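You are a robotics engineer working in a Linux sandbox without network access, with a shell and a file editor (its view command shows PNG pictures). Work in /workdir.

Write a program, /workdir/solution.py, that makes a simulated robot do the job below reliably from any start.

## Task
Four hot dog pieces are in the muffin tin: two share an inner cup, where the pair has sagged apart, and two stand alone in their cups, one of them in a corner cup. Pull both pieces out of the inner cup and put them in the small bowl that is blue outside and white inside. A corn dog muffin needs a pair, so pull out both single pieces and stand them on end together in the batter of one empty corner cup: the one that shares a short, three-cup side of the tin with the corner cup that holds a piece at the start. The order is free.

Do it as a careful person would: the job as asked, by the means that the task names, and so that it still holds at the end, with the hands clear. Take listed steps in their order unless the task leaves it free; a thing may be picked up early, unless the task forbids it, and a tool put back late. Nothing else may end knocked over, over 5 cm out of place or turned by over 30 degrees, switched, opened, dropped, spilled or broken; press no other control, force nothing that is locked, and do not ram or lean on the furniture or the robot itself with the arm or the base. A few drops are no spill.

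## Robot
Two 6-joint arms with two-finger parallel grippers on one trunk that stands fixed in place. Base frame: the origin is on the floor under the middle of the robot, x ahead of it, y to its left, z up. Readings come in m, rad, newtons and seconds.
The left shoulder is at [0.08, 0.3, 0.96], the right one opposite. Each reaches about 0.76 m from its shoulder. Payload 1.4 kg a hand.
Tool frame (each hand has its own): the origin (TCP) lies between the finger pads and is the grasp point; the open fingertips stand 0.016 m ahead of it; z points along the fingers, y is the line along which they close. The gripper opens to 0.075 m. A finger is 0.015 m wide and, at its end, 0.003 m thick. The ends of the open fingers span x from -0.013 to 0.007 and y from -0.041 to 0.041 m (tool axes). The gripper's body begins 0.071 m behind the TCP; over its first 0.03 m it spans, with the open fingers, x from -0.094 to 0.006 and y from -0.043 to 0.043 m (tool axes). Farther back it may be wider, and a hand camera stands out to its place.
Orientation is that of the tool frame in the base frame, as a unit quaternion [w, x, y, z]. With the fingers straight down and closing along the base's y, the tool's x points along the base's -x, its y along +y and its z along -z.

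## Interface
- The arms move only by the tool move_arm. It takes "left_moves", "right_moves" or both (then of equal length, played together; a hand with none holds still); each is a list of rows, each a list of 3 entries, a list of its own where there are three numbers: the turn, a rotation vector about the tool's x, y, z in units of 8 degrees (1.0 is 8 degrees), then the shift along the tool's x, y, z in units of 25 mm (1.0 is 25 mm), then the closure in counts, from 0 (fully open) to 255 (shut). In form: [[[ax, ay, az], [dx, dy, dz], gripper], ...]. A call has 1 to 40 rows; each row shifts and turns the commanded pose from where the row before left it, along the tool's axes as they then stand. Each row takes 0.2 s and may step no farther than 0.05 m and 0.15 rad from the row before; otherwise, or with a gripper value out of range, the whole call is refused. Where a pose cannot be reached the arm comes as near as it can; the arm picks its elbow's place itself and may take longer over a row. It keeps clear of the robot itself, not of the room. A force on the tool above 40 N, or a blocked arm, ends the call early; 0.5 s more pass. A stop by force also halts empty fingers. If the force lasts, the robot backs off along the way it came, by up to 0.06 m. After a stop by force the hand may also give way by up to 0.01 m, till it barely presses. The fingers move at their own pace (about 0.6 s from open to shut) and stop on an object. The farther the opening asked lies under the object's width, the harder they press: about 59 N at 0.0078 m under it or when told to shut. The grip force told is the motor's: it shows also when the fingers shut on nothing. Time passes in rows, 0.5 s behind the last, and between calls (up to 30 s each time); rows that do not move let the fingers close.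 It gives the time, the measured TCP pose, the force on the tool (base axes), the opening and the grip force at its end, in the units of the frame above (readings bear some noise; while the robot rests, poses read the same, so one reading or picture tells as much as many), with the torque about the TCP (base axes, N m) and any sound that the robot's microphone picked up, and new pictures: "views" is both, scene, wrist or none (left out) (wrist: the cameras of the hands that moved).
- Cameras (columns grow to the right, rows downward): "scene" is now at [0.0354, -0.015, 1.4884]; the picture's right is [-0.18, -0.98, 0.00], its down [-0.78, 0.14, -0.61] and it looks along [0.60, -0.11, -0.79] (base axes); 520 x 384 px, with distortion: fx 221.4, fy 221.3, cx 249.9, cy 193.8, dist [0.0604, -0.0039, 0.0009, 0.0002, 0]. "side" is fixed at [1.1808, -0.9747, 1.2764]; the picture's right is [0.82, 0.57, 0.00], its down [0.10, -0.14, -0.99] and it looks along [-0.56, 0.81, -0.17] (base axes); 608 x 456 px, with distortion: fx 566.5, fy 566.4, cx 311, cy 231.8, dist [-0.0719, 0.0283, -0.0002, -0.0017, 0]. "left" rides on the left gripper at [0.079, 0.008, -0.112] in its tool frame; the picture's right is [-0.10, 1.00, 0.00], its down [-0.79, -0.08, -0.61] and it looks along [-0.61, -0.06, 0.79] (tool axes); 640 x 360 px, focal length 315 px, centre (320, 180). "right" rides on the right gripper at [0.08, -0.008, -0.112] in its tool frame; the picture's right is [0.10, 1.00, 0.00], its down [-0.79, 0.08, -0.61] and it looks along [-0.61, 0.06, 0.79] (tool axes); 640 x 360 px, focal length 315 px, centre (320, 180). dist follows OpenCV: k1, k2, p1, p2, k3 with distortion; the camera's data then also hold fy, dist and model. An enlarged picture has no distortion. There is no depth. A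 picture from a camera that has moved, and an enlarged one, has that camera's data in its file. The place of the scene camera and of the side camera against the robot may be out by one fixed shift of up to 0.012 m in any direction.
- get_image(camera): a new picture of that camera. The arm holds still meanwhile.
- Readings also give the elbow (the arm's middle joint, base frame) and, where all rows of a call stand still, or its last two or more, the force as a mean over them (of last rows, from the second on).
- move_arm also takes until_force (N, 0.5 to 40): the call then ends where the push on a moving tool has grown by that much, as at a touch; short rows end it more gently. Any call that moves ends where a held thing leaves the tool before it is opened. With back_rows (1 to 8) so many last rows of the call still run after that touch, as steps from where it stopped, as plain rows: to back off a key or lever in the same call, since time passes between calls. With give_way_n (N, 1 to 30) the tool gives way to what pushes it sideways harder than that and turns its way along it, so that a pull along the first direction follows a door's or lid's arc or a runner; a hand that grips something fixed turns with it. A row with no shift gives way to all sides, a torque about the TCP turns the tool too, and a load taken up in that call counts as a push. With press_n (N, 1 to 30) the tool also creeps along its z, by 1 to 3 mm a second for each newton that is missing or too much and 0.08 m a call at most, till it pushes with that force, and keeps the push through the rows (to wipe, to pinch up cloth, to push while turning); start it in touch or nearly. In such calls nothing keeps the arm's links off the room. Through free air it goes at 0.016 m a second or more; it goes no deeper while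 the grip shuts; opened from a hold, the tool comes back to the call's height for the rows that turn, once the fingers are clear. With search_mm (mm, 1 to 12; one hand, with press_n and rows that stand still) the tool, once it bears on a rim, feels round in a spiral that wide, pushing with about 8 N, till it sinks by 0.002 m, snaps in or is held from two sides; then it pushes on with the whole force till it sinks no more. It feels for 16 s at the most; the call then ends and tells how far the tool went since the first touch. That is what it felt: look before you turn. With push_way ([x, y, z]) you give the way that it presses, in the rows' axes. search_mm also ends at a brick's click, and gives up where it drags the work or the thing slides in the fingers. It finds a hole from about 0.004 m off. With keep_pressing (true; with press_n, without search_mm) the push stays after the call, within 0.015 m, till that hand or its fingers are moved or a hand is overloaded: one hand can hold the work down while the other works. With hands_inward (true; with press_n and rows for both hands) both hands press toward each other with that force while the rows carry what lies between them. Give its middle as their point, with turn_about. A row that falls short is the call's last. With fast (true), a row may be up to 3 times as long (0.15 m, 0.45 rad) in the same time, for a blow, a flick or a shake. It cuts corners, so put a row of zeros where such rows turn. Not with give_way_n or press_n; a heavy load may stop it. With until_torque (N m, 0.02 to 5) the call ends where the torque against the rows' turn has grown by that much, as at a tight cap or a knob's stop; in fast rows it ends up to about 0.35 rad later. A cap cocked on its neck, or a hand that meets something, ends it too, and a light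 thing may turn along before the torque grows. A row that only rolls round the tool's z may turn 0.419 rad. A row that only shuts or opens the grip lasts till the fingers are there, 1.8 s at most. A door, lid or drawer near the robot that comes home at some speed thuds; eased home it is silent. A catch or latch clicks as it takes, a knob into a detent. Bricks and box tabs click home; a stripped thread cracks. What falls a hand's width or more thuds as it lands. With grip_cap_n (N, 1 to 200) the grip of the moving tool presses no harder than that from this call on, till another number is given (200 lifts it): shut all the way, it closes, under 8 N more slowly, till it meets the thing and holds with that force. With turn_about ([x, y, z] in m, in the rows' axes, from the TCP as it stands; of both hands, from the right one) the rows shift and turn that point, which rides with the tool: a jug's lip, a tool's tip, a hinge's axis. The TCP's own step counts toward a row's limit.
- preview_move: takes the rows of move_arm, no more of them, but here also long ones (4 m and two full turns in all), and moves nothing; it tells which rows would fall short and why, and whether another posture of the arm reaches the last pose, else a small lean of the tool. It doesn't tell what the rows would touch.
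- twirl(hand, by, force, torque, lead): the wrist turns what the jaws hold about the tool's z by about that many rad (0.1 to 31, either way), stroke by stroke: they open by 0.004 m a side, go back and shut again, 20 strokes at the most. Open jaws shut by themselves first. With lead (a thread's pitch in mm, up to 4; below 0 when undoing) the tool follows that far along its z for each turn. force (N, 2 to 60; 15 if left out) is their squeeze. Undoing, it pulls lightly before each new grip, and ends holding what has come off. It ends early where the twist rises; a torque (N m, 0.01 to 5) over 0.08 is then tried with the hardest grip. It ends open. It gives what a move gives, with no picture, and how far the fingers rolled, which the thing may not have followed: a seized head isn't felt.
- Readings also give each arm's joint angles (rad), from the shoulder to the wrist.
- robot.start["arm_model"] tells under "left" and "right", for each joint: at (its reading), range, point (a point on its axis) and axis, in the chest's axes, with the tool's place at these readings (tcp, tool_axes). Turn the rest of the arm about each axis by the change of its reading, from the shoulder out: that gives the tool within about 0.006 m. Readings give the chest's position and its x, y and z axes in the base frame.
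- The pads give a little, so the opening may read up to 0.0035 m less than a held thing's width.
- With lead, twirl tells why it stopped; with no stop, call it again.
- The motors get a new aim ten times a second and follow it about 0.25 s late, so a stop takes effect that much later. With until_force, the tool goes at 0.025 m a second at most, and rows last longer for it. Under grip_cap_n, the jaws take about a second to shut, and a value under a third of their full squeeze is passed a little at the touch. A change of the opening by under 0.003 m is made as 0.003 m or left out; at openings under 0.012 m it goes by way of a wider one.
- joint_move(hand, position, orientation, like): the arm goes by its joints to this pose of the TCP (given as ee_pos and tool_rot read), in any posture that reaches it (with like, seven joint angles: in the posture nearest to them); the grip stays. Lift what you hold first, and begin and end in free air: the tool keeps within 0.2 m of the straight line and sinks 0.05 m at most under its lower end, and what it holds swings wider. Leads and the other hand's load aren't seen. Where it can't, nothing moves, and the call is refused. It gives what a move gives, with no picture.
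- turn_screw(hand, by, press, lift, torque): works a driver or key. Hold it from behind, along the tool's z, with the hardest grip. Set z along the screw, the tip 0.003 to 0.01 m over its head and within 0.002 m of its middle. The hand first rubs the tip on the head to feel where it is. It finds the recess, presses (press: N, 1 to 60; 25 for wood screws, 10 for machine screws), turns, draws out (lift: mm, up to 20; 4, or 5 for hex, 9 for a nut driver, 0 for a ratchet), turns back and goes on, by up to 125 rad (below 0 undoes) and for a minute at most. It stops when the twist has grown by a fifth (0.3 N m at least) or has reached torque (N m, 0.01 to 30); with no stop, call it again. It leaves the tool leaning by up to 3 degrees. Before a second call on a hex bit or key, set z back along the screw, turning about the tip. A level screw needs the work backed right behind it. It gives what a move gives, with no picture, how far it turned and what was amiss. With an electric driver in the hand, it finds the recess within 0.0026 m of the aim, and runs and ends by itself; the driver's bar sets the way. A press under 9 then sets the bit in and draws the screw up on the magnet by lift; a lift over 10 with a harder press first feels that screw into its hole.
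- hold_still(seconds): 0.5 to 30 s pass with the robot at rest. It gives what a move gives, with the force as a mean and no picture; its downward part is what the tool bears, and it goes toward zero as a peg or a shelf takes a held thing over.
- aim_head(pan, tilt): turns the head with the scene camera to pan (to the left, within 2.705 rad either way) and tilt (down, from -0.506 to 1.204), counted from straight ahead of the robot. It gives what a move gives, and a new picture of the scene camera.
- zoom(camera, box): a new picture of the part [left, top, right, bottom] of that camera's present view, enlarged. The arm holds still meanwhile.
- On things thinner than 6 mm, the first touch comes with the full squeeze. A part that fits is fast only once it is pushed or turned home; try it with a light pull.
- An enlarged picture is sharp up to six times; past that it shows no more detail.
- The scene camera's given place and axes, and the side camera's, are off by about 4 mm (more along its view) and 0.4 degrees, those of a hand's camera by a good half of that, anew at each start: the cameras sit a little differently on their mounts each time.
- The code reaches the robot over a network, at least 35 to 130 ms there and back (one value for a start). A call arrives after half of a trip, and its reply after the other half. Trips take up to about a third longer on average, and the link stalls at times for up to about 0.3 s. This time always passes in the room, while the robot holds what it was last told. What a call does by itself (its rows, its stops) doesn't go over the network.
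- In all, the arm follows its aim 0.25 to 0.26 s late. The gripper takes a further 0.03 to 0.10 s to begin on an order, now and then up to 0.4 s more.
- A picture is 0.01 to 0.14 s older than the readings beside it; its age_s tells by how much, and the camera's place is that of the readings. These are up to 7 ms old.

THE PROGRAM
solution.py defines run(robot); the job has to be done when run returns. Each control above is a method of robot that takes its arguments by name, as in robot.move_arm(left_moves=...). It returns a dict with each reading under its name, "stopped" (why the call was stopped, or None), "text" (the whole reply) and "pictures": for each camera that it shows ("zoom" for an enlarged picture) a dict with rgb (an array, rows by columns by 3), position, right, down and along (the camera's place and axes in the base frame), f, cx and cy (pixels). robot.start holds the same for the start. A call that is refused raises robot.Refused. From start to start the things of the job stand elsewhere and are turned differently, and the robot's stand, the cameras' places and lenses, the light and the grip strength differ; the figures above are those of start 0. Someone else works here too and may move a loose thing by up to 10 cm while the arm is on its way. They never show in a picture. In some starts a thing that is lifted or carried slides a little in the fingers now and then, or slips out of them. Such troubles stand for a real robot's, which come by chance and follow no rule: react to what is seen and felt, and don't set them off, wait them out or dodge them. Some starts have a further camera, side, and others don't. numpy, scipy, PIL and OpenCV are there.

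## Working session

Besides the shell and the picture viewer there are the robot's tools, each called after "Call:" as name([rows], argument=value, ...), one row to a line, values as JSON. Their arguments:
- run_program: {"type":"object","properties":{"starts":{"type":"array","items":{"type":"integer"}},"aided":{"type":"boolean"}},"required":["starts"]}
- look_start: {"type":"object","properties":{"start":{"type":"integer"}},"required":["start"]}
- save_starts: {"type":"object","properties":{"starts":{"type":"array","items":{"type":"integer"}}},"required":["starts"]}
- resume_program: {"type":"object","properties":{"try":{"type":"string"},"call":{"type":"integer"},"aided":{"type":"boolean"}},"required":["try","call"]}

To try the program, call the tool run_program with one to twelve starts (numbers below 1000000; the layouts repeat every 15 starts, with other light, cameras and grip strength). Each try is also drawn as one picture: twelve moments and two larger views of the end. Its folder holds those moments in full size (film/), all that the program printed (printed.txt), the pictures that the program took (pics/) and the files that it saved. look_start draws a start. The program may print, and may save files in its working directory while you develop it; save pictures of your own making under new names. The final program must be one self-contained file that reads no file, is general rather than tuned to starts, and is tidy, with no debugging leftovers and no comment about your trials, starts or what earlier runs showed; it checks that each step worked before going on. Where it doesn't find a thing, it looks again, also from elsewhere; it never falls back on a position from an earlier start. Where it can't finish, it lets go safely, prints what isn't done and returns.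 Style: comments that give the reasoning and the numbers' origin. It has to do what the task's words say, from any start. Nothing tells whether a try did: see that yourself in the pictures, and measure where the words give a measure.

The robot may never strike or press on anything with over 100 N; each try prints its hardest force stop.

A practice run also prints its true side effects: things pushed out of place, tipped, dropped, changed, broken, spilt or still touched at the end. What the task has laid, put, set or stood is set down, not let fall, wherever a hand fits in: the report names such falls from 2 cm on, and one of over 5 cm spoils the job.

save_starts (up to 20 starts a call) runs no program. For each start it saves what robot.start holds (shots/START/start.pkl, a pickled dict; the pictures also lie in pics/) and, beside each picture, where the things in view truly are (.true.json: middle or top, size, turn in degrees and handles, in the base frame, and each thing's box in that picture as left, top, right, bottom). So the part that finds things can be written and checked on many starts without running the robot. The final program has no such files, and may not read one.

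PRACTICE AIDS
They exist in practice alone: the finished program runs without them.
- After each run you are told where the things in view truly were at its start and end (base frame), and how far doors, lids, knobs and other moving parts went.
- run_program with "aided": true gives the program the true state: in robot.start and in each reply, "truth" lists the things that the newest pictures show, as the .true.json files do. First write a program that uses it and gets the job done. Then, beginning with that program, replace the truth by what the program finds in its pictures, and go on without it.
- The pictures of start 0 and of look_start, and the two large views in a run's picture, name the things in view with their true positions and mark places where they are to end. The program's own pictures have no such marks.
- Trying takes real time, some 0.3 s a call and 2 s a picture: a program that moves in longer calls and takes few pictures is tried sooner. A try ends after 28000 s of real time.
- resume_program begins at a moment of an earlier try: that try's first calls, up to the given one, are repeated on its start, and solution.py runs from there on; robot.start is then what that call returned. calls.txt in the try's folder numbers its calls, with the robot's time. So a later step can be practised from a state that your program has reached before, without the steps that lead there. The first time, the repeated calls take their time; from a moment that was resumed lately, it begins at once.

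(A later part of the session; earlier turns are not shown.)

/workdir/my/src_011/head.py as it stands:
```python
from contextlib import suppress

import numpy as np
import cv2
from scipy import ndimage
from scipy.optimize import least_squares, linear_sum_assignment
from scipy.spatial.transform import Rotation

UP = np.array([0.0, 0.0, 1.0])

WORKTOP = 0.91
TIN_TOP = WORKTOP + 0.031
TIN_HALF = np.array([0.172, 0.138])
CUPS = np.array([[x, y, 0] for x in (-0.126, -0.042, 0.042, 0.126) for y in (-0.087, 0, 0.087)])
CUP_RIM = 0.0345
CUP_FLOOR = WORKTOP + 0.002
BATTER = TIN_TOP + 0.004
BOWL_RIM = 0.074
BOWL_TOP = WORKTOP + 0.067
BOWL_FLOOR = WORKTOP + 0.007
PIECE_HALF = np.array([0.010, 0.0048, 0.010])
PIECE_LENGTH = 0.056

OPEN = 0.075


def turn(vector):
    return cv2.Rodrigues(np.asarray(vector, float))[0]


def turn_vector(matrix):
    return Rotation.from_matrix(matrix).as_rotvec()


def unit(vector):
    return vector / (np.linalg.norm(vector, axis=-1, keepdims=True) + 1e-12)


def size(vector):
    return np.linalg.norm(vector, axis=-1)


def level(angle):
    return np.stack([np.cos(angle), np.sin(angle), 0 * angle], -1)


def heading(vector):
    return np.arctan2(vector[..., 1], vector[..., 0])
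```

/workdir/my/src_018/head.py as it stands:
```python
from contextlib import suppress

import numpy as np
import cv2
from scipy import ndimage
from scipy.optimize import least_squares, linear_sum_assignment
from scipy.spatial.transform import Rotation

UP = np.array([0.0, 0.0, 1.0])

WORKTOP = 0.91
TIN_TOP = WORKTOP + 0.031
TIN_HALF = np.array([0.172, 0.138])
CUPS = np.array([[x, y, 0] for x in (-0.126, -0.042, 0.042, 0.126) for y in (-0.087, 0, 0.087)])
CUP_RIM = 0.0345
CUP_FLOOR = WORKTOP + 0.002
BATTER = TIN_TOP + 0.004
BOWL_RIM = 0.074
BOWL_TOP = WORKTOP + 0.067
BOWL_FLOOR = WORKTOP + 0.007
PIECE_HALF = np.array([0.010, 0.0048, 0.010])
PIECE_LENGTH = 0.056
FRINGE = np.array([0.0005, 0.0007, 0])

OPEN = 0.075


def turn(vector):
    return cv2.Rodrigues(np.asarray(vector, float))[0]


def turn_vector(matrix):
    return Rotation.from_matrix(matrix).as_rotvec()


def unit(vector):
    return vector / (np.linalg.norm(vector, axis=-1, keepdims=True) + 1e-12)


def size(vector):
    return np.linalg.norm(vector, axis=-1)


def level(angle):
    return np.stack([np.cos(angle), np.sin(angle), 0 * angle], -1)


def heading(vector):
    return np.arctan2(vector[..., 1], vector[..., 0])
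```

```bash
cd /workdir && ls && wc -l src/*.py && ls runs | tail -30
```

```text
an1.py
an2.py
an3.py
an4.py
an5.py
build.sh
dat.py
e1.py
e10.py
e11.py
e2.py
e3.py
e4.py
e5.py
e6.py
e7.py
e8.py
e9.py
flt.py
kin.py
lib0.py
m1.py
mont.py
my
pics
runs
shots
solution.py
src
start0
t1.py
t2.py
t3.py
vis.py
  416 src/act.py
  256 src/ctl.py
  166 src/ctl_old.py
  109 src/dbg.py
   74 src/head.py
  256 src/job.py
  498 src/see.py
 1775 total
017_start10
017_start12
017_start14
017_start3
018_start15
018_start16
018_start17
018_start18
018_start19
018_start20
018_start21
018_start22
018_start23
018_start24
018_start25
018_start27
019_start3
020_start25
021_start11
021_start13
021_start2
021_start26
021_start28
021_start29
021_start4
021_start5
021_start6
021_start7
021_start8
021_start9
```

```bash
cd /workdir && cat src/head.py src/see.py
```

```text
"""Moves the sagged pair of hot dog pieces to the blue bowl and stands the two single pieces in the free corner cup.

The arms' readings are a centimetre and some degrees off, while a piece is only 9 mm thick. So the tin serves as the
measuring frame: each picture is fitted to the rims of its twelve cups, which tells where the camera, and with it the
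hand, really is. The pieces are fitted to the red outlines in three such pictures. The job is a loop of "look, then do
the next thing that is missing", so a piece that slipped or toppled, or a bowl that was moved, is just a new state.

Units are metres, radians and newtons; places are in the base frame unless noted.
"""
from contextlib import suppress

import cv2
import numpy as np
from scipy import ndimage
from scipy.optimize import least_squares, linear_sum_assignment
from scipy.spatial.transform import Rotation

# Sizes of the kitchen's things. Where they stand and how they are turned is found in the pictures.
WORKTOP = 0.91                                  # height of the counter
TIN_TOP = WORKTOP + 0.031
TIN_HALF = np.array([0.172, 0.138])             # half of the tin's length and width
CUPS = np.array([[x, y, 0] for x in (-0.126, -0.042, 0.042, 0.126) for y in (-0.087, 0, 0.087)])  # from its middle
CORNER_MATES = {0: 2, 2: 0, 9: 11, 11: 9}       # corner cups that share a three-cup side, as indices into CUPS
CUP_RIM = 0.0345                                # radius
CUP_FLOOR = WORKTOP + 0.002
BATTER = TIN_TOP + 0.004                        # its highest lumps
BOWL_RIM = 0.074                                # radius
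BOWL_TOP = WORKTOP + 0.067
BOWL_FLOOR = WORKTOP + 0.007
PIECE_HALF = np.array([0.010, 0.0048, 0.010])   # a split sausage: half width, half thickness, rounding of its end
PIECE_LENGTH = 0.056                            # middle of the range, 5 to 6.5 cm; each one is measured

# The gripper, from the robot's description (tool frame).
OPEN = 0.075
TIP = np.array([0.007, 0, 0.016])
CAMERA = np.array([0.079, 0, -0.112])

UP = np.array([0.0, 0.0, 1.0])
CLOSING = np.array([0.0, 1.0, 0.0])             # the fingers' line of closing in the tool frame


class Setback(Exception):
    """A step did not go as planned; the job takes a fresh look and goes on from what it sees."""


def turn(vector):
    """Rotation matrix of a rotation vector."""
    return cv2.Rodrigues(np.asarray(vector, float))[0]


def turn_vector(matrix):
    return Rotation.from_matrix(matrix).as_rotvec()


def size(vector):
    return np.linalg.norm(vector, axis=-1)


def unit(vector):
    return vector / (size(vector)[..., None] + 1e-12)


def level(angle):
    """Horizontal unit vector with this heading."""
    return np.stack([np.cos(angle), np.sin(angle), 0 * angle], -1)


def heading(vector):
    return np.arctan2(vector[..., 1], vector[..., 0])


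def grid(*values):
    """All combinations of the values, as one flat array for each."""
    return [v.ravel() for v in np.meshgrid(*values)]


# ---------------------------------------------------------------------------------------------------------------------
# Pictures, the tin and the bowl
# ---------------------------------------------------------------------------------------------------------------------

def blur(image, sigma):
    return cv2.GaussianBlur(image, (0, 0), sigma)


def sample(image, pixels):
    """The image's values at any array of pixel places; zero outside. OpenCV wants them in rows of limited length."""
    shape, count = pixels.shape[:-1], pixels.size // 2
    flat = np.zeros(((count // 1024 + 1) * 1024, 2), np.float32)
    flat[:count] = np.clip(pixels.reshape(-1, 2), -1e4, 1e4)
    values = cv2.remap(image, flat.reshape(-1, 1024, 2), None, cv2.INTER_LINEAR)
    return values.reshape((-1,) + image.shape[2:])[:count].reshape(shape + image.shape[2:])


def edge_across(edges, pixels, normal):
    """How clear an edge (0 to 1) runs across the given normals."""
    e, x, y = sample(edges, pixels), normal[..., 0], normal[..., 1]
    return e[..., 0] * x * x + 2 * e[..., 1] * x * y + e[..., 2] * y * y


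class View:
    """A picture with its camera's place p and axes R, and the colour and edge maps that the fits work on."""

    def __init__(self, picture):
        self.rgb = np.asarray(picture["rgb"]).astype(np.float32)
        self.p = np.array(picture["position"], float)
        self.R = Rotation.from_matrix(np.c_[picture["right"], picture["down"], picture["along"]]).as_matrix()
        self.f = float(picture["f"])
        self.centre = np.array([picture["cx"], picture["cy"]]) - 0.5
        self.dist = picture.get("dist")
        self.free = np.ones(self.rgb.shape[:2], np.float32)     # 0 where the gripper is in the way

        # Differences of logarithms ignore brightness. Batter has red over green too, but also green over blue, hence
        # the second term; the median of the picture's brighter half takes out the camera's colour cast.
        r, g, b = np.moveaxis(np.log(blur(self.rgb, 0.7) + 10), -1, 0)
        red = (r - g) - 0.35 * np.maximum(g - b, 0)
        self.red = np.clip((red - np.median(red[g > np.median(g)]) - 0.12) / 0.16, 0, 1)
        self.yellow = np.clip(g - b - 0.5 * np.maximum(r - g - 0.3, 0), 0, 0.7)
        self.blue = np.clip(b - r + 0.25, 0, 0.8)

        # Edge strength saturates at 4 % of contrast a pixel, so that glints count no more than faint rims.
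        log = np.log(blur(self.rgb, 0.8) + 25)
        gx, gy = (cv2.Sobel(log, cv2.CV_32F, *order, scale=1 / 8) for order in ((1, 0), (0, 1)))
        edges = np.stack([(gx * gx).mean(2), (gx * gy).mean(2), (gy * gy).mean(2)], -1)
        self.edges = edges / (edges[..., :1] + edges[..., 2:] + 0.04 ** 2)

    def displace(self, R, t):
        self.p, self.R = R @ self.p + t, R @ self.R

    def project(self, points):
        d = (points - self.p) @ self.R
        xy = d[..., :2] / np.maximum(d[..., 2:], 1e-3)
        if self.dist is not None:
            r2 = np.minimum((xy ** 2).sum(-1, keepdims=True), 4)
            xy = xy * (1 + self.dist[0] * r2 + self.dist[1] * r2 ** 2)
        return xy * self.f + self.centre

    def rays(self, pixels):
        """Lines of sight, for a picture without distortion."""
        xy = (pixels - self.centre) / self.f
        return unit(np.concatenate([xy, np.ones_like(xy[..., :1])], -1) @ self.R.T)

    def outward(self, points, out):
        """For points on a level rim: its outward normal in the picture, and the pixels to a millimetre that way."""
        here = self.project(points)
        along = self.project(points + 0.001 * np.cross(UP, out)) - here
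        normal = unit(np.stack([along[..., 1], -along[..., 0]], -1))
        per_mm = ((self.project(points + 0.001 * out) - here) * normal).sum(-1, keepdims=True)
        return normal * np.sign(per_mm), np.abs(per_mm)


class Tin:
    def __init__(self, centre, yaw):
        self.centre, self.yaw = np.array([centre[0], centre[1], TIN_TOP]), yaw
        self.axes = turn(yaw * UP)
        self.cups = self.centre + CUPS @ self.axes.T

    def rim(self, density):
        """Points on the cups' rims and their outward directions."""
        count = 3 * density // 10
        out = np.tile(level(np.arange(count) * 2 * np.pi / count), (len(CUPS), 1))
        return np.repeat(self.cups, count, 0) + CUP_RIM * out, out

    def probes(self, view):
        """Rim points, their directions, points that should have the colour, points that should not, the colour."""
        rim, out = self.rim(40)
        return rim, out, rim - 0.0195 * out - 0.005 * UP, rim + 0.0075 * out, view.yellow

    def outside(self, points):
        """How far the points lie beyond the tin's edge, seen from above; negative over the tin."""
        return (np.abs((points - self.centre) @ self.axes)[..., :2] - TIN_HALF).max(-1)

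    def cup_at(self, point):
        distances = size((self.cups - point)[:, :2])
        return int(distances.argmin()) if distances.min() < CUP_RIM else None

    def surface(self, points):
        """How low a fingertip may go: a little into the batter, but not near a cup's wall, where it would hook."""
        offset = (points - self.centre) @ self.axes
        x, y = (np.abs(offset[..., k, None] - np.unique(CUPS[:, k])).min(-1) for k in (0, 1))
        return TIN_TOP - np.clip(1.5 * (CUP_RIM - 0.007 - np.hypot(x, y)), 0, 0.008)


class Bowl:
    def __init__(self, centre):
        self.centre = np.array([centre[0], centre[1], BOWL_TOP])

    def rim(self, density):
        out = level(np.arange(density) * 2 * np.pi / density)
        return self.centre + BOWL_RIM * out, out

    def probes(self, view):
        """As for the tin: on the camera's side it is blue just under the rim and white just behind it."""
        rim, out = self.rim(60)
        wall = level(heading(view.p - self.centre) + np.linspace(-1.1, 1.1, 60))
        near = self.centre + BOWL_RIM * wall
        return rim, out, near - 0.008 * UP, near - 0.008 * wall, view.blue

    def radius(self, points):
        return size((points - self.centre)[..., :2])

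    def floor(self, points):
        """Height of the inside: flat for 3 cm round the middle, then a quarter ellipse up to the rim."""
        r = np.clip(self.radius(points), 0.03, BOWL_RIM) / BOWL_RIM
        return BOWL_TOP - (BOWL_TOP - BOWL_FLOOR) * np.sqrt((1 - r ** 2) / (1 - (0.03 / BOWL_RIM) ** 2))

    def red_area(self, view):
        """Square metres of red that show within the rim."""
        inside = np.zeros_like(view.red)
        cv2.fillConvexPoly(inside, view.project(self.rim(40)[0]).astype(np.int32), 1)
        return (view.red * inside > 0.7).sum() * (size(self.centre - view.p) / view.f) ** 2


class Counter:
    """The worktop with the tin and the bowl on it, as something to stand on, keep clear of and hide behind."""

    def __init__(self, tin=None, bowl=None):
        self.tin, self.bowl = tin, bowl

    def height(self, points):
        z = np.where(self.tin.outside(points) < 0.003, self.tin.surface(points), WORKTOP)
        return np.where(self.bowl.radius(points) < BOWL_RIM, self.bowl.floor(points), z)

    def clearance(self, points):
        """Distance to the worktop, the tin or the bowl's wall, which is given 5 mm of spare room."""
        r, z = self.bowl.radius(points), points[..., 2]
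        tin = np.maximum(self.tin.outside(points), z - self.tin.surface(points))
        angle = np.linspace(0.45, np.pi / 2, 16)
        profile = np.c_[BOWL_RIM * np.sin(angle), BOWL_TOP - (BOWL_TOP - WORKTOP) * np.cos(angle)]
        wall = size(np.stack([r, np.where(r > BOWL_RIM, np.maximum(z, BOWL_TOP), z)], -1)[..., None, :] - profile)
        return np.min([z - WORKTOP, tin, wall.min(-1) - 0.005], 0)

    def hidden(self, view, points):
        """Whether the tin, its batter or the bowl's wall may lie between a point and the camera."""
        steps = points[:, None] + unit(view.p - points)[:, None] * np.arange(0, 0.12, 0.004)[:, None]
        in_bowl = self.bowl.radius(steps) < BOWL_RIM
        through_wall = (in_bowl != in_bowl[:, :1]) & (steps[..., 2] < BOWL_TOP)
        in_tin = (self.tin.outside(steps) < 0) & (steps[..., 2] < BATTER - 0.001)
        return (through_wall | in_tin).any(1)


def worktop_grid(height):
    """Places within the arms' reach, 4 mm apart."""
    x, y = np.mgrid[0.25:0.92:0.004, -0.8:0.8:0.004]
    return np.stack([x, y, np.full_like(x, height)], -1)


def spot_tins(view):
    """The likeliest rough place of the tin: evenly yellow in all twelve cups, and on none of the metal between."""
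    places = worktop_grid(TIN_TOP)
    yellow = blur(sample(view.yellow, view.project(places)), 2.0)
    metal = np.array([[x, y, 0] for x in (-0.084, 0, 0.084) for y in (-0.125, -0.0435, 0.0435, 0.125)])
    padded, (rows, columns) = np.pad(yellow, 50), yellow.shape

    def yellow_at(offsets, yaw):
        cells = np.round(offsets @ turn(yaw * UP).T / 0.004).astype(int) + 50
        return np.stack([padded[i:i + rows, j:j + columns] for i, j, _ in cells])

    found = []
    for yaw in np.radians(np.arange(-90, 90, 3)):
        cups, between = yellow_at(CUPS, yaw), yellow_at(metal, yaw)
        score = cups.mean(0) - cups.std(0) - between.mean(0) - between.std(0)
        found.append((score.max(), Tin(places.reshape(-1, 3)[score.argmax()], yaw)))
    return [max(found, key=lambda entry: entry[0])[1]]


def spot_bowls(view):
    """Up to four rough places, the best first, where a rim of the bowl's size is blue outside and not inside."""
    places = worktop_grid(BOWL_TOP)
    wall = level(heading(view.p - places)[..., None] + np.linspace(-0.9, 0.9, 9))
    near = places[..., None, :] + BOWL_RIM * wall
    outside = sample(view.blue, view.project(near - 0.009 * UP))
    inside = sample(view.blue, view.project(near - 0.02 * wall))
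    score = (outside - inside).mean(-1) - 0.5 * outside.std(-1)
    peaks = np.flatnonzero((score == ndimage.maximum_filter(score, 31)) & (score > 0.02))
    return [Bowl(places.reshape(-1, 3)[k]) for k in peaks[np.argsort(-score.flat[peaks])[:4]]]


def misplacement(x, pivot):
    """Rotation and translation for a shift x[:3] and a turn x[3:] about the pivot."""
    R = turn(x[3:])
    return R, pivot + x[:3] - R @ pivot


def search_rims(view, thing, pivot, spread, seed):
    """Rough misplacement of a thing in a picture: draws many, keeps the best 50, and draws again round those.

    The maps are blurred at first, and colour then counts most, so that the search is drawn in from afar.
    """
    rng = np.random.default_rng(seed)
    rim, out, coloured, plain, colour = thing.probes(view)
    normal, _ = view.outward(rim, out)
    points = np.concatenate([rim, rim + 0.0075 * out, coloured, plain]) - pivot
    mean, cov = np.zeros(6), np.diag(spread ** 2)
    for step, sigma in enumerate((4, 4, 3, 3, 2, 2, 1.5, 1.2, 1, 1)):
        x = rng.multivariate_normal(mean, cov, 500 if step else 2500)
        turns = Rotation.from_rotvec(x[:, 3:]).as_matrix().transpose(0, 2, 1)
        pixels = view.project(points @ turns + x[:, None, :3] + pivot).reshape(len(x), 4, -1, 2)
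        edge = edge_across(blur(view.edges, sigma), pixels[:, :2], normal)
        tint = sample(blur(colour, sigma), pixels[:, 2:])
        free = sample(view.free, pixels)
        score = free[:, :2].min(1) * (edge[:, 0] - edge[:, 1])
        score += 0.4 * sigma * free[:, 2:].min(1) * (tint[:, 0] - tint[:, 1])
        best = x[np.argsort(0.1 * ((x / spread) ** 2).sum(1) - score.sum(1))[:50]]
        mean, cov = best.mean(0), 1.3 * np.cov(best.T) + np.diag((0.02 * spread) ** 2)
    return mean


def fit_rims(view, thing, pivot, spread, seed=0):
    """The motion (R, t) that carries the thing to where the picture shows it, and the share of its rims that fit.

    spread holds the expected sizes of the shift and of the turn about the pivot.
    """
    x = search_rims(view, thing, pivot, spread, seed)
    rim, out = thing.rim(130)

    def seen_at(x):
        R, t = misplacement(x, pivot)
        return rim @ R.T + t

    for window in (7, 5, 4, 3, 2.5, 2.5):
        # Each rim point looks this many pixels either way for an edge with plain metal or worktop 5 mm outside it;
        # that tells the rim from the edges of the batter within.
        pixels = view.project(seen_at(x))
        normal, per_mm = view.outward(seen_at(x), out)
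        offsets = np.linspace(-window, window, 21)
        lip, gap = np.maximum(0.6 * per_mm, 0.5), np.maximum(4.5 * per_mm, 2.5)

        def edge(shifts):
            lines = [pixels[:, None] + (offsets + shift)[..., None] * normal[:, None] for shift in shifts]
            return np.mean([edge_across(view.edges, line, normal[:, None]) for line in lines], 0)

        strength = (edge([-lip, 0, lip]) - edge([gap, 1.4 * gap])) * np.exp(-0.5 * (offsets / window) ** 2)
        peak = strength.max(1)
        near = np.abs(offsets - offsets[strength.argmax(1), None]) < 0.8 * window
        weight = near * np.maximum(strength - 0.7 * peak[:, None], 0)
        found = pixels + (weight @ offsets / (weight.sum(1) + 1e-9))[:, None] * normal
        visible = sample(view.free, np.stack([pixels, pixels + (1.4 * gap + window) * normal])).min(0) > 0.99
        used = visible & (peak > 0.1)

        def miss(x):
            """In units of 0.7 pixels or 0.7 mm, whichever is more."""
            return ((view.project(seen_at(x)) - found) * normal).sum(1) / (0.7 * np.hypot(1, per_mm[:, 0]))

        def residuals(x):
            r = miss(x)[used] * 2.5 / window    # grows only logarithmically below, so that false edges pull little
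            return np.r_[np.sign(r) * np.sqrt(np.log1p(r ** 2) * peak[used]) * window / 5, x / spread]

        x = least_squares(residuals, x, x_scale=spread, max_nfev=15).x
    return misplacement(x, pivot), (used & (np.abs(miss(x)) < 1.2)).sum() / max(visible.sum(), 40)


# ---------------------------------------------------------------------------------------------------------------------
# The pieces
# ---------------------------------------------------------------------------------------------------------------------

FRINGE = np.array([0.0005, 0.0007, 0])      # blur makes the red patch this much wider than the piece
UPRIGHT = 0.4       # batter holds a piece up to about this lean; beyond it, it sinks against the cup's rim (45 degrees)
SLANTED = 0.95      # up to this lean, closing fingers can right a piece about its foot
LYING = 1.35        # beyond this lean, either end may be taken for the top

# How far a fit may stray from its guess: shift of the top (3), turn about the piece's own axes (3), length.
LOOSE = np.array([0.01, 0.01, 0.01, 0.3, 0.3, 0.4, 0.003])
CLOSE = np.array([0.003, 0.003, 0.002, 0.05, 0.05, 0.1, 0.001])
IN_HAND = np.array([0.0025, 0.0015, 0.0025, 0.03, 0.05, 0.05, 0.002])


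class Piece:
    """A flat stick with rounded ends: its top, the direction up from its foot, and the normal of its broad face."""

    def __init__(self, top, up, face, length=PIECE_LENGTH):
        self.top, self.up, self.length = np.array(top), unit(up), length
        self.face = unit(face - (face @ self.up) * self.up)
        self.axes = np.c_[np.cross(self.face, self.up), self.face, self.up]
        self.foot = self.at(length)
        self.middle = self.at(length / 2)
        self.lean = np.arccos(min(abs(self.up[2]), 1))

    def at(self, depth):
        """The point on its axis so far from the top."""
        return self.top - np.multiply.outer(depth, self.up)

    def displaced(self, R, t):
        return Piece(R @ self.top + t, R @ self.up, R @ self.face, self.length)

    def reversed(self):
        return Piece(self.foot, -self.up, self.face, self.length)

    def spun(self, angle):
        return Piece(self.top, self.up, turn(angle * self.up) @ self.face, self.length)

    def varied(self, x):
        axes = self.axes @ turn(x[3:6])
        return Piece(self.top + x[:3], axes[:, 2], axes[:, 1], self.length + x[6])

    def half_width(self, direction):
        return size(direction @ self.axes[:, :2] * PIECE_HALF[:2])

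    def distance(self, points):
        """To its surface, taken as 5 mm round a flat core."""
        depth = np.clip((self.top - points) @ self.up, 0.005, self.length - 0.005)
        offset = (points - self.at(depth)) @ self.axes
        offset[..., 0] = np.maximum(np.abs(offset[..., 0]) - 0.005, 0)
        return size(offset) - 0.005

    def outline(self, view, pixels):
        """Each pixel's distance from the axis (1 on the outline of an ellipsoid swept along it), and from where."""
        ends = self.at(np.array([PIECE_HALF[2], self.length - PIECE_HALF[2]]))
        top, foot, *spokes = view.project(np.r_[ends, ends[0] + (self.axes * (PIECE_HALF + FRINGE)).T])
        spokes = np.array(spokes) - top
        scale = np.linalg.cholesky(np.linalg.inv(spokes.T @ spokes + 0.01 * np.eye(2)))
        u, line = (pixels - top) @ scale, (foot - top) @ scale
        share = np.clip(u @ line / (line @ line + 1e-9), 0, 1)
        return size(u - share[:, None] * line), ends[0] + share[:, None] * (ends[1] - ends[0])

    def cover(self, view, pixels, softness):
        """1 inside the outline and 0 outside, with a soft edge that a fit can feel its way along."""
        return 0.5 + 0.5 * np.tanh((1 - self.outline(view, pixels)[0]) / softness)


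def patch_round(piece, view, counter, margin):
    """Pixels, 1.2 mm apart, on and round a piece, without those where it may be hidden."""
    per_m = view.f / size(piece.middle - view.p)
    ends, pad = view.project(np.array([piece.top, piece.foot])), (PIECE_HALF[0] + margin) * per_m
    low, high = np.clip([ends.min(0) - pad, ends.max(0) + pad], 0, view.red.shape[::-1])
    step = 0.0012 * per_m
    pixels = np.mgrid[low[0]:high[0] + 1:step, low[1]:high[1] + 1:step].reshape(2, -1).T
    reach, points = piece.outline(view, pixels)
    keep = (reach < 1 + margin / 0.005) & (sample(view.free, pixels) > 0.99)
    keep[keep] = (sample(view.red, pixels[keep]) > 0.7) | ~counter.hidden(view, points[keep] - 0.003 * UP)
    return pixels[keep]


def fit_piece(guess, views, counter, spread, others=()):
    """The piece whose outlines best cover the red that the others leave, and its match: overlap over union."""
    x = np.zeros(7)
    for margin, softness in ((0.014, 0.6), (0.008, 0.35), (0.006, 0.25)):
        patches = []
        for view in views:
            pixels = patch_round(guess.varied(x), view, counter, margin)
            ahead = [other for other in others if (other.middle - view.p) @ view.R[:, 2] > 0.06]
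            taken = np.max([np.zeros(len(pixels))] + [other.cover(view, pixels, softness) for other in ahead], 0)
            patches.append((view, pixels, sample(view.red, pixels), taken))

        def residuals(x):
            piece = guess.varied(x)     # neighbouring pixels err alike, so each counts for only 0.4
            return np.concatenate([0.4 * (np.maximum(piece.cover(view, pixels, softness), taken) - red)
                                   for view, pixels, red, taken in patches] + [x / spread])

        x = least_squares(residuals, x, x_scale=spread, max_nfev=12).x
    piece, shared, either = guess.varied(x), 0, 0
    for view, pixels, red, taken in patches:
        inside, own = piece.outline(view, pixels)[0] < 1, taken < 0.3
        shared += (red * inside)[own].sum()
        either += np.maximum(red, inside)[own].sum()
    return piece, shared / max(either, 120 * len(views))    # a speck is no match: 120 pixels are 1 cm of a piece


def red_points(views, counter, centre, radius):
    """Points of a 2.5 mm lattice over the counter that are red in two views and in all that can see them."""
    x, y, z = np.mgrid[-radius:radius:0.0025, -radius:radius:0.0025, WORKTOP + 0.002:WORKTOP + 0.085:0.0025]
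    points = np.stack([x + centre[0], y + centre[1], z], -1).reshape(-1, 3)
    points = points[sum(sample(view.red * view.free, view.project(points)) > 0.5 for view in views) >= 2]
    points = points[(points[:, 2] > counter.height(points)) & (counter.bowl.radius(points) > BOWL_RIM - 0.025)]
    for view in views:
        pixels = view.project(points)
        in_sight = (sample(view.free, pixels) > 0.99) & ~counter.hidden(view, points + 0.003 * UP)
        points = points[~in_sight | (sample(view.red, pixels) > 0.5)]
    return points


def guesses_for(cluster, counter):
    """A piece along the cluster's long way and, over a cup, also pieces that stand in it, facing three ways."""
    middle = cluster.mean(0)

    def along(up, face):
        return Piece(middle + up * ((cluster - middle) @ up).max(), up, face)

    long_way = np.linalg.svd(cluster - middle, full_matrices=False)[2][0]
    long_way *= np.sign(long_way[2])
    guesses = [along(long_way, UP + 0.1 * CLOSING)]
    cup = counter.tin.cup_at(middle - 0.01 * long_way)
    if cup is not None:
        up = unit(middle - counter.tin.cups[cup] + 0.06 * UP)
        guesses += [along(up, face) for face in level(np.radians([30, 90, 150]))]
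    return guesses


def rests_outside_bowl(piece, counter):
    """Lines of sight to different red things can cross in mid-air; a real piece rests on something."""
    axis = piece.at(np.linspace(0, piece.length, 12))
    return counter.bowl.radius(piece.middle) > BOWL_RIM - 0.005 and (axis[:, 2] - counter.height(axis)).min() < 0.012


def find_pieces(views, counter, centre, radius, expected=()):
    """All pieces round centre, outside the bowl: the expected ones that still match, then whatever red is left."""

    def best_fit(guesses, others):
        return max((fit_piece(guess, views, counter, LOOSE, others) for guess in guesses), key=lambda fit: fit[1])

    def refit(pieces, spins, least):
        """Fits each in turn beside the others, and drops the worst till all match at least so well."""
        pieces = list(pieces)
        while pieces:
            matches = [0] * len(pieces)
            for k in 2 * list(range(len(pieces))):
                pieces[k], matches[k] = best_fit(map(pieces[k].spun, spins), pieces[:k] + pieces[k + 1:])
            if min(matches) > least:
                break
            del pieces[np.argmin(matches)]
        return pieces

    # A true fit matches by 0.8 to 0.9. The bar is higher for expected pieces, lest a stale place hide a fallen one.
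    points, pieces = red_points(views, counter, centre, radius), refit(expected, [0], 0.72)
    confirmed = len(pieces)
    for piece in pieces:
        points = points[piece.distance(points) > 0.005]
    for _ in range(12):
        if len(points) < 25:
            break
        sparse = points[::len(points) // 400 + 1]
        densest = sparse[(size(sparse[:, None] - sparse) < 0.012).sum(1).argmax()]
        near = size(points - densest) < 0.025
        piece, match = best_fit(guesses_for(points[near], counter), pieces)
        explained = piece.distance(points) < 0.005
        if match > 0.5 and explained.sum() > 20 and rests_outside_bowl(piece, counter):
            pieces.append(piece if piece.up[2] > 0 else piece.reversed())
            points = points[~explained]
        else:
            points = points[~near]
    # Outlines are much alike for mirrored facings, so new pieces are fitted from three facings.
    return pieces if len(pieces) == confirmed else refit(pieces, np.radians([0, 60, -60]), 0.5)


# ---------------------------------------------------------------------------------------------------------------------
# The gripper in its own camera's picture
# ---------------------------------------------------------------------------------------------------------------------

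# Corners of a finger in the tool frame, y from its pad: a wedge that widens from the tip to the gripper's body.
FINGER = np.array([[0.007, 0, 0.016], [0.001, 0, 0.016], [0.007, 0.003, 0.016], [0.001, 0.003, 0.016], [-0.015, 0, 0],
                   [0.007, 0, -0.062], [0.007, 0.024, -0.062], [-0.07, 0, -0.062], [-0.07, 0.024, -0.062]])


def mask_gripper(view, p, R, width):
    for side in (1, -1):
        corners = (FINGER + width / 2 * CLOSING) * [1, side, 1]
        outline = cv2.convexHull(view.project(p + corners @ R.T).astype(np.int32))
        cv2.fillConvexPoly(view.free, outline, 0)
        cv2.polylines(view.free, [outline], True, 0, 9)
    view.free[int(view.project(p + R @ [0.007, 0, -0.055])[1]):] = 0


def find_fingertip(brightness, guess):
    """The point of the dark finger that rises into a 40 pixel window round the guess, if it stands out clearly."""
    corner = np.round(guess).astype(int) - 20
    grey = brightness[corner[1]:corner[1] + 44, corner[0]:corner[0] + 41]
    finger, behind = np.percentile(grey[-12:], 20), np.percentile(grey[:12], 30)
    labels, _ = ndimage.label(grey < 0.55 * finger + 0.45 * behind)
    if behind < 1.8 * finger + 10 or not labels[-1].any():
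        return None
    rows, columns = np.nonzero(labels == np.bincount(labels[-1][labels[-1] > 0]).argmax())
    pointed = rows.min() > 2 and np.ptp(columns[rows < rows.min() + 8]) < 20
    return corner + [columns[rows < rows.min() + 3].mean(), rows.min() - 0.5] if pointed else None


def mount_error(view, brightness, p, R):
    """How far (tool axes; up to some 4 mm) the camera sits off its given place, from the open fingers' tips."""
    tips = p + np.array([TIP + side * (OPEN / 2 + 0.0019) * CLOSING for side in (1, -1)]) @ R.T
    found = [find_fingertip(brightness, guess) for guess in view.project(tips)]
    if any(pixel is None for pixel in found):
        return None
    return least_squares(lambda x: np.r_[(view.project(tips - R @ x) - found).ravel(), x / 0.004],
                         np.zeros(3), x_scale=0.001).x
```

```bash
cd /workdir && cat src/ctl.py
```

```text
# ---------------------------------------------------------------------------------------------------------------------
# Arms and grippers
# ---------------------------------------------------------------------------------------------------------------------

HOVER = WORKTOP + 0.14      # travel height of the TCP: a held piece's foot clears the bowl and other pieces by 2 cm

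# Friction leaves each joint this far short of its aim, on the side it came from.
PLAY = np.array([0.003, 0.014, 0.008, 0.007, 0.004, 0.004])

# The grip is set by the opening, since a cap on the force is passed at the touch, which crushes food. The force grows
# by 7.6 N a millimetre, so the first opening of each list holds a piece (9 by 19 mm) with 4 to 8 N; the further ones
# are for a piece that is thinner, dented or at a slant.
THIN_OPENINGS = [0.0081, 0.0078, 0.0074, 0.0069]
WIDE_OPENINGS = [0.0181, 0.0170, 0.0158, 0.0144]
RUN_UP = 0.0047             # the gripper does not make changes under 3 mm truly, so each opening is met from afar
HELD, GENTLE = 3, 18        # newtons: enough for a piece of a few grams; most that it is left to bear


def tool_axes(yaw, tilt):
    """Fingers that close along a level line and are tilted from straight down toward the heading yaw."""
    ahead, side = level(np.asarray(yaw)), level(np.asarray(yaw) + np.pi / 2)
    fingers = np.sin(tilt)[..., None] * ahead - np.cos(tilt)[..., None] * UP
    return np.stack([np.cross(side, fingers), side, fingers], -1)


class Arm:
    """Kinematics from the robot's arm model, for many poses at once."""
    JOINTS = [0, 1, 3, 4, 5, 6]     # the third of the seven readings belongs to no moving joint
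    ELBOW = 2

    def __init__(self, start, side):
        model = start["arm_model"][side]
        chest = np.array(start["chest position"])
        self.rest = np.array(model["at"])[self.JOINTS]
        self.points = np.array(model["point"])[self.JOINTS] + chest
        self.axes = unit(np.array(model["axis"])[self.JOINTS])
        self.cross = [np.cross(np.eye(3), axis) for axis in self.axes]
        self.tcp = np.array(model["tcp"]) + chest
        self.tool = Rotation.from_matrix(np.array(model["tool_axes"]).T).as_matrix()
        limits = np.array(model["range"])[self.JOINTS]
        self.low, self.high = limits[:, 0] + 0.05, limits[:, 1] - 0.05
        self.low[self.ELBOW] = 0.5      # it is straight at 0.24, and near that the robot may bend it the wrong way

    def chain(self, q):
        """The tool's places and axes, and the joints' points and axes, for rows of joint angles."""
        R, t, points, axes = np.tile(np.eye(3), (len(q), 1, 1)), 0, [], []
        for point, axis, K, angle in zip(self.points, self.axes, self.cross, (q - self.rest).T[..., None, None]):
            points.append(R @ point + t)
            axes.append(R @ axis)
            R = R @ (np.eye(3) + np.sin(angle) * K + (1 - np.cos(angle)) * K @ K)
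            t = points[-1] - R @ point
        return R @ self.tcp + t, R @ self.tool, np.stack(points, 1), np.stack(axes, 1)

    def pose(self, q):
        p, R = self.chain(q[None])[:2]
        return p[0], R[0]

    def solve(self, p, R, q):
        """Joint angles for each pose by damped least squares from q, and what is missed; 1 rad counts as 4 cm."""
        q = np.tile(np.clip(q, self.low, self.high), (len(p), 1))
        for _ in range(30):
            here, axes_now, points, axes = self.chain(q)
            error = np.c_[p - here, 0.04 * turn_vector(R @ axes_now.transpose(0, 2, 1))]
            J = np.concatenate([np.cross(axes, here[:, None] - points), 0.04 * axes], 2)
            for _ in range(2):      # the second pass does without the joints that press against a limit
                step = np.linalg.solve(J @ J.transpose(0, 2, 1) + 2e-5 * np.eye(6), J @ error[..., None])[..., 0]
                J[((q <= self.low) & (step < 0)) | ((q >= self.high) & (step > 0))] = 0
            largest = np.abs(step).max(1, keepdims=True)
            if largest.max() < 2e-4:
                break
            q = np.clip(q + step * 0.3 / np.maximum(largest, 0.3), self.low, self.high)
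        return q, size(error)


class Hand:
    """One arm with its gripper and camera. p and R are the tool's pose as corrected by the latest picture."""

    def __init__(self, robot, side):
        self.robot, self.side, self.arm = robot, side, Arm(robot.start, side)
        self.sign = 1 if side == "left" else -1
        self.shoulder = self.arm.points[0]
        self.shift, self.twist = np.zeros(3), np.eye(3)     # from the pose as read to the true one
        self.mount, self.brightest = np.zeros(3), 0         # the camera's offset, and the picture it is found in
        self.closure = 0
        self.read(robot.start)
        self.aim = self.sent_aim = self.arm.pose(self.q)    # the commanded pose, which rows are steps from
        self.way = np.zeros(6)                              # which way each joint last went
        self.trim = np.zeros(6)                             # what it lagged beyond its PLAY in this descent

    def read(self, reply):
        self.q = np.array(reply[self.side + "_joint angles"])[Arm.JOINTS]
        w, x, y, z = reply[self.side + "_tool_rot"]
        self.read_p = np.array(reply[self.side + "_ee_pos"])
        self.read_R = Rotation.from_quat([x, y, z, w]).as_matrix()
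        self.width = reply[self.side + "_width"]
        self.squeeze = reply[self.side + "_grasp_force"]

    @property
    def p(self):
        return self.read_p + self.shift

    @property
    def R(self):
        return self.read_R @ self.twist

    def joints_for(self, p, R):
        return self.arm.solve(p - self.shift, R @ self.twist.T, self.q)

    def send(self, rows, **options):
        try:
            reply = self.robot.move_arm(**{self.side + "_moves": rows}, **options)
        except self.robot.Refused as refusal:
            self.aim = self.sent_aim
            raise Setback(f"the {self.side} arm refused a move: {refusal}") from None
        self.read(reply)
        self.sent_aim = self.aim
        if reply["stopped"] or any("out of reach" in key for key in reply):
            self.aim = self.sent_aim = self.read_p, self.read_R     # the robot then commands where it is
            raise Setback(reply["stopped"] or f"a pose is out of the {self.side} arm's reach")
        return reply

    def rows_to(self, p, R):
        """Rows from the commanded pose to this one, within the limits of 0.05 m and 0.15 rad a row."""
        p0, R0 = self.aim
        spin = turn_vector(R0.T @ R)
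        count = int(max(size(p - p0) / 0.045, size(spin) / 0.14)) + 1
        self.aim = p, R
        shifts = [(p - p0) @ R0 @ turn(spin * row / count) / count for row in range(count)]
        return [[(np.degrees(spin) / count / 8).tolist(), (shift / 0.025).tolist(), self.closure] for shift in shifts]

    def path(self, poses, step):
        """Joint angles along straight lines through the poses, at most step apart."""
        path, p0, R0 = [], self.p, self.R
        for p, R in poses:
            spin = turn_vector(R0.T @ R)
            count = int(max(size(p - p0) / step, size(spin) / min(0.12, 6 * step))) + 1
            path += [(p0 + share * (p - p0), R0 @ turn(share * spin)) for share in np.arange(1, count + 1) / count]
            p0, R0 = p, R
        return self.joints_for(*map(np.array, zip(*path)))[0]

    def follow(self, path, ways=0):
        """Commands each joint ahead of the path by its play, the way that it goes unless ways names one."""
        rows, anchor = [], self.q
        for q in path:
            moving = np.abs(q - anchor) > 0.002
            self.way = np.where(ways, ways, np.where(moving, np.sign(q - anchor), self.way))
            anchor = np.where(moving, q, anchor)
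            lead = q + self.way * PLAY + self.trim
            rows += self.rows_to(*self.arm.pose(np.clip(lead, self.arm.low - 0.025, self.arm.high + 0.025)))
            if len(rows) > 30:      # a call takes 40
                self.send(rows)
                rows = []
        if rows:
            self.send(rows)

    def move(self, *poses, step=0.03):
        """Good to about 5 mm. A row lasts 0.2 s, so step sets the speed."""
        self.trim = np.zeros(6)
        self.follow(self.path(poses, step))

    def creep(self, p, R, heights=(0.001, 0, 0)):
        """Goes down through these heights over p, making up for most of what each joint lags at each."""
        above, there = self.joints_for(np.array([p + 0.012 * UP, p]), np.array([R, R]))[0]
        downward = np.sign(there - above) * (np.abs(there - above) > 0.005)
        for height in heights:
            if self.p[2] - p[2] > max(height, 0.0012):
                path = self.path([(p + height * UP, R)], 0.005)
                self.follow(path, downward)
                self.trim = self.trim + 0.6 * np.clip(path[-1] - self.q, -0.015, 0.015)

    def lower(self, p, R):
        """Good to about 2 mm, since no joint turns back on the last 3 cm. After an overshoot it starts over."""
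        for _ in range(3):
            self.move((p + 0.03 * UP, R), step=0.015)
            self.creep(p, R, (0.018, 0.009, 0.003, 0.001, 0, 0))
            if self.p[2] - p[2] > -0.0025:
                break

    def rise(self):
        """Straight up to the travel height, slowly for the 3 cm that a piece sticks in the batter."""
        p, R = self.p, self.R
        if p[2] < HOVER - 0.035:
            self.move((p + 0.03 * UP, R), step=0.006)
        if p[2] < HOVER - 0.01:
            self.move((np.r_[p[:2], HOVER], R), step=0.015)

    def jaws(self, *widths):
        """A piece that shifts between closing fingers can stop the call; the readings tell what came of it."""
        closures = [int(round(255 * (1 - np.clip(width / OPEN, 0, 1)))) for width in widths]
        self.closure = closures[-1]
        with suppress(Setback):
            self.send([[[0, 0, 0], [0, 0, 0], closure] for closure in closures])

    def narrow(self, width):
        """Closes by 5 mm a row, so that a piece is nudged over, not flicked."""
        self.jaws(*np.arange(self.width - 0.005, width + 0.003, -0.005), width)

    def steady_squeeze(self):
        """The grip force once the fingers rest, for they may overshoot and open again; a crushing one at once."""
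        for _ in range(6):
            width, squeeze = self.width, self.squeeze
            if squeeze > 40:
                break
            self.read(self.robot.hold_still(seconds=0.5))
            if abs(self.width - width) < 0.0005 and abs(self.squeeze - squeeze) < 2.5:
                break
        return self.squeeze

    def pinch(self, across):
        """Closes on a piece's faces, or across its width, by narrower and narrower openings till it is held."""
        if not across:
            self.narrow(THIN_OPENINGS[0] + RUN_UP)
            across = self.squeeze > GENTLE and self.steady_squeeze() > GENTLE
        for opening in (WIDE_OPENINGS if across else []) + THIN_OPENINGS:
            for _ in range(3):
                if abs(self.width - opening - RUN_UP) > 0.002:
                    self.narrow(opening + RUN_UP)
                if self.squeeze < GENTLE:
                    self.jaws(opening)
                if self.steady_squeeze() < GENTLE:
                    break
                opening += 0.0003
            else:
                raise Setback("the fingers get no gentle hold")
            if self.squeeze > HELD:
                return
        raise Setback("the fingers met nothing")

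    def view(self):
        """A picture from this hand's camera, placed by the corrected pose; a still row brings fresh readings too."""
        reply = self.send([[[0, 0, 0], [0, 0, 0], self.closure]], views="wrist")
        view = View(reply["pictures"][self.side])
        if self.width > OPEN - 0.001:
            # The dark fingers stay put while the background changes, so they show best in the brightest of all.
            self.brightest = np.maximum(self.brightest, view.rgb.mean(2))
            error = mount_error(view, self.brightest, self.read_p, self.read_R)
            if error is not None:
                self.mount = error
        view.p += self.read_R @ self.mount
        R = self.R @ self.read_R.T
        view.displace(R, self.p - R @ self.read_p)
        mask_gripper(view, self.p, self.R, self.width)
        return view

    def register(self, view, thing, spread, least):
        """Corrects the hand's pose and the view by where the thing shows; False if it is not where expected."""
        for seed in range(3):
            (R, t), quality = fit_rims(view, thing, self.p, spread, seed)
            p = R.T @ (self.p - t)
            if quality > least and size(p - self.p) < 3.5 * spread[0]:
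                view.displace(R.T, -R.T @ t)
                self.shift, self.twist = p - self.read_p, self.read_R.T @ R.T @ self.R
                return True
        return False
```

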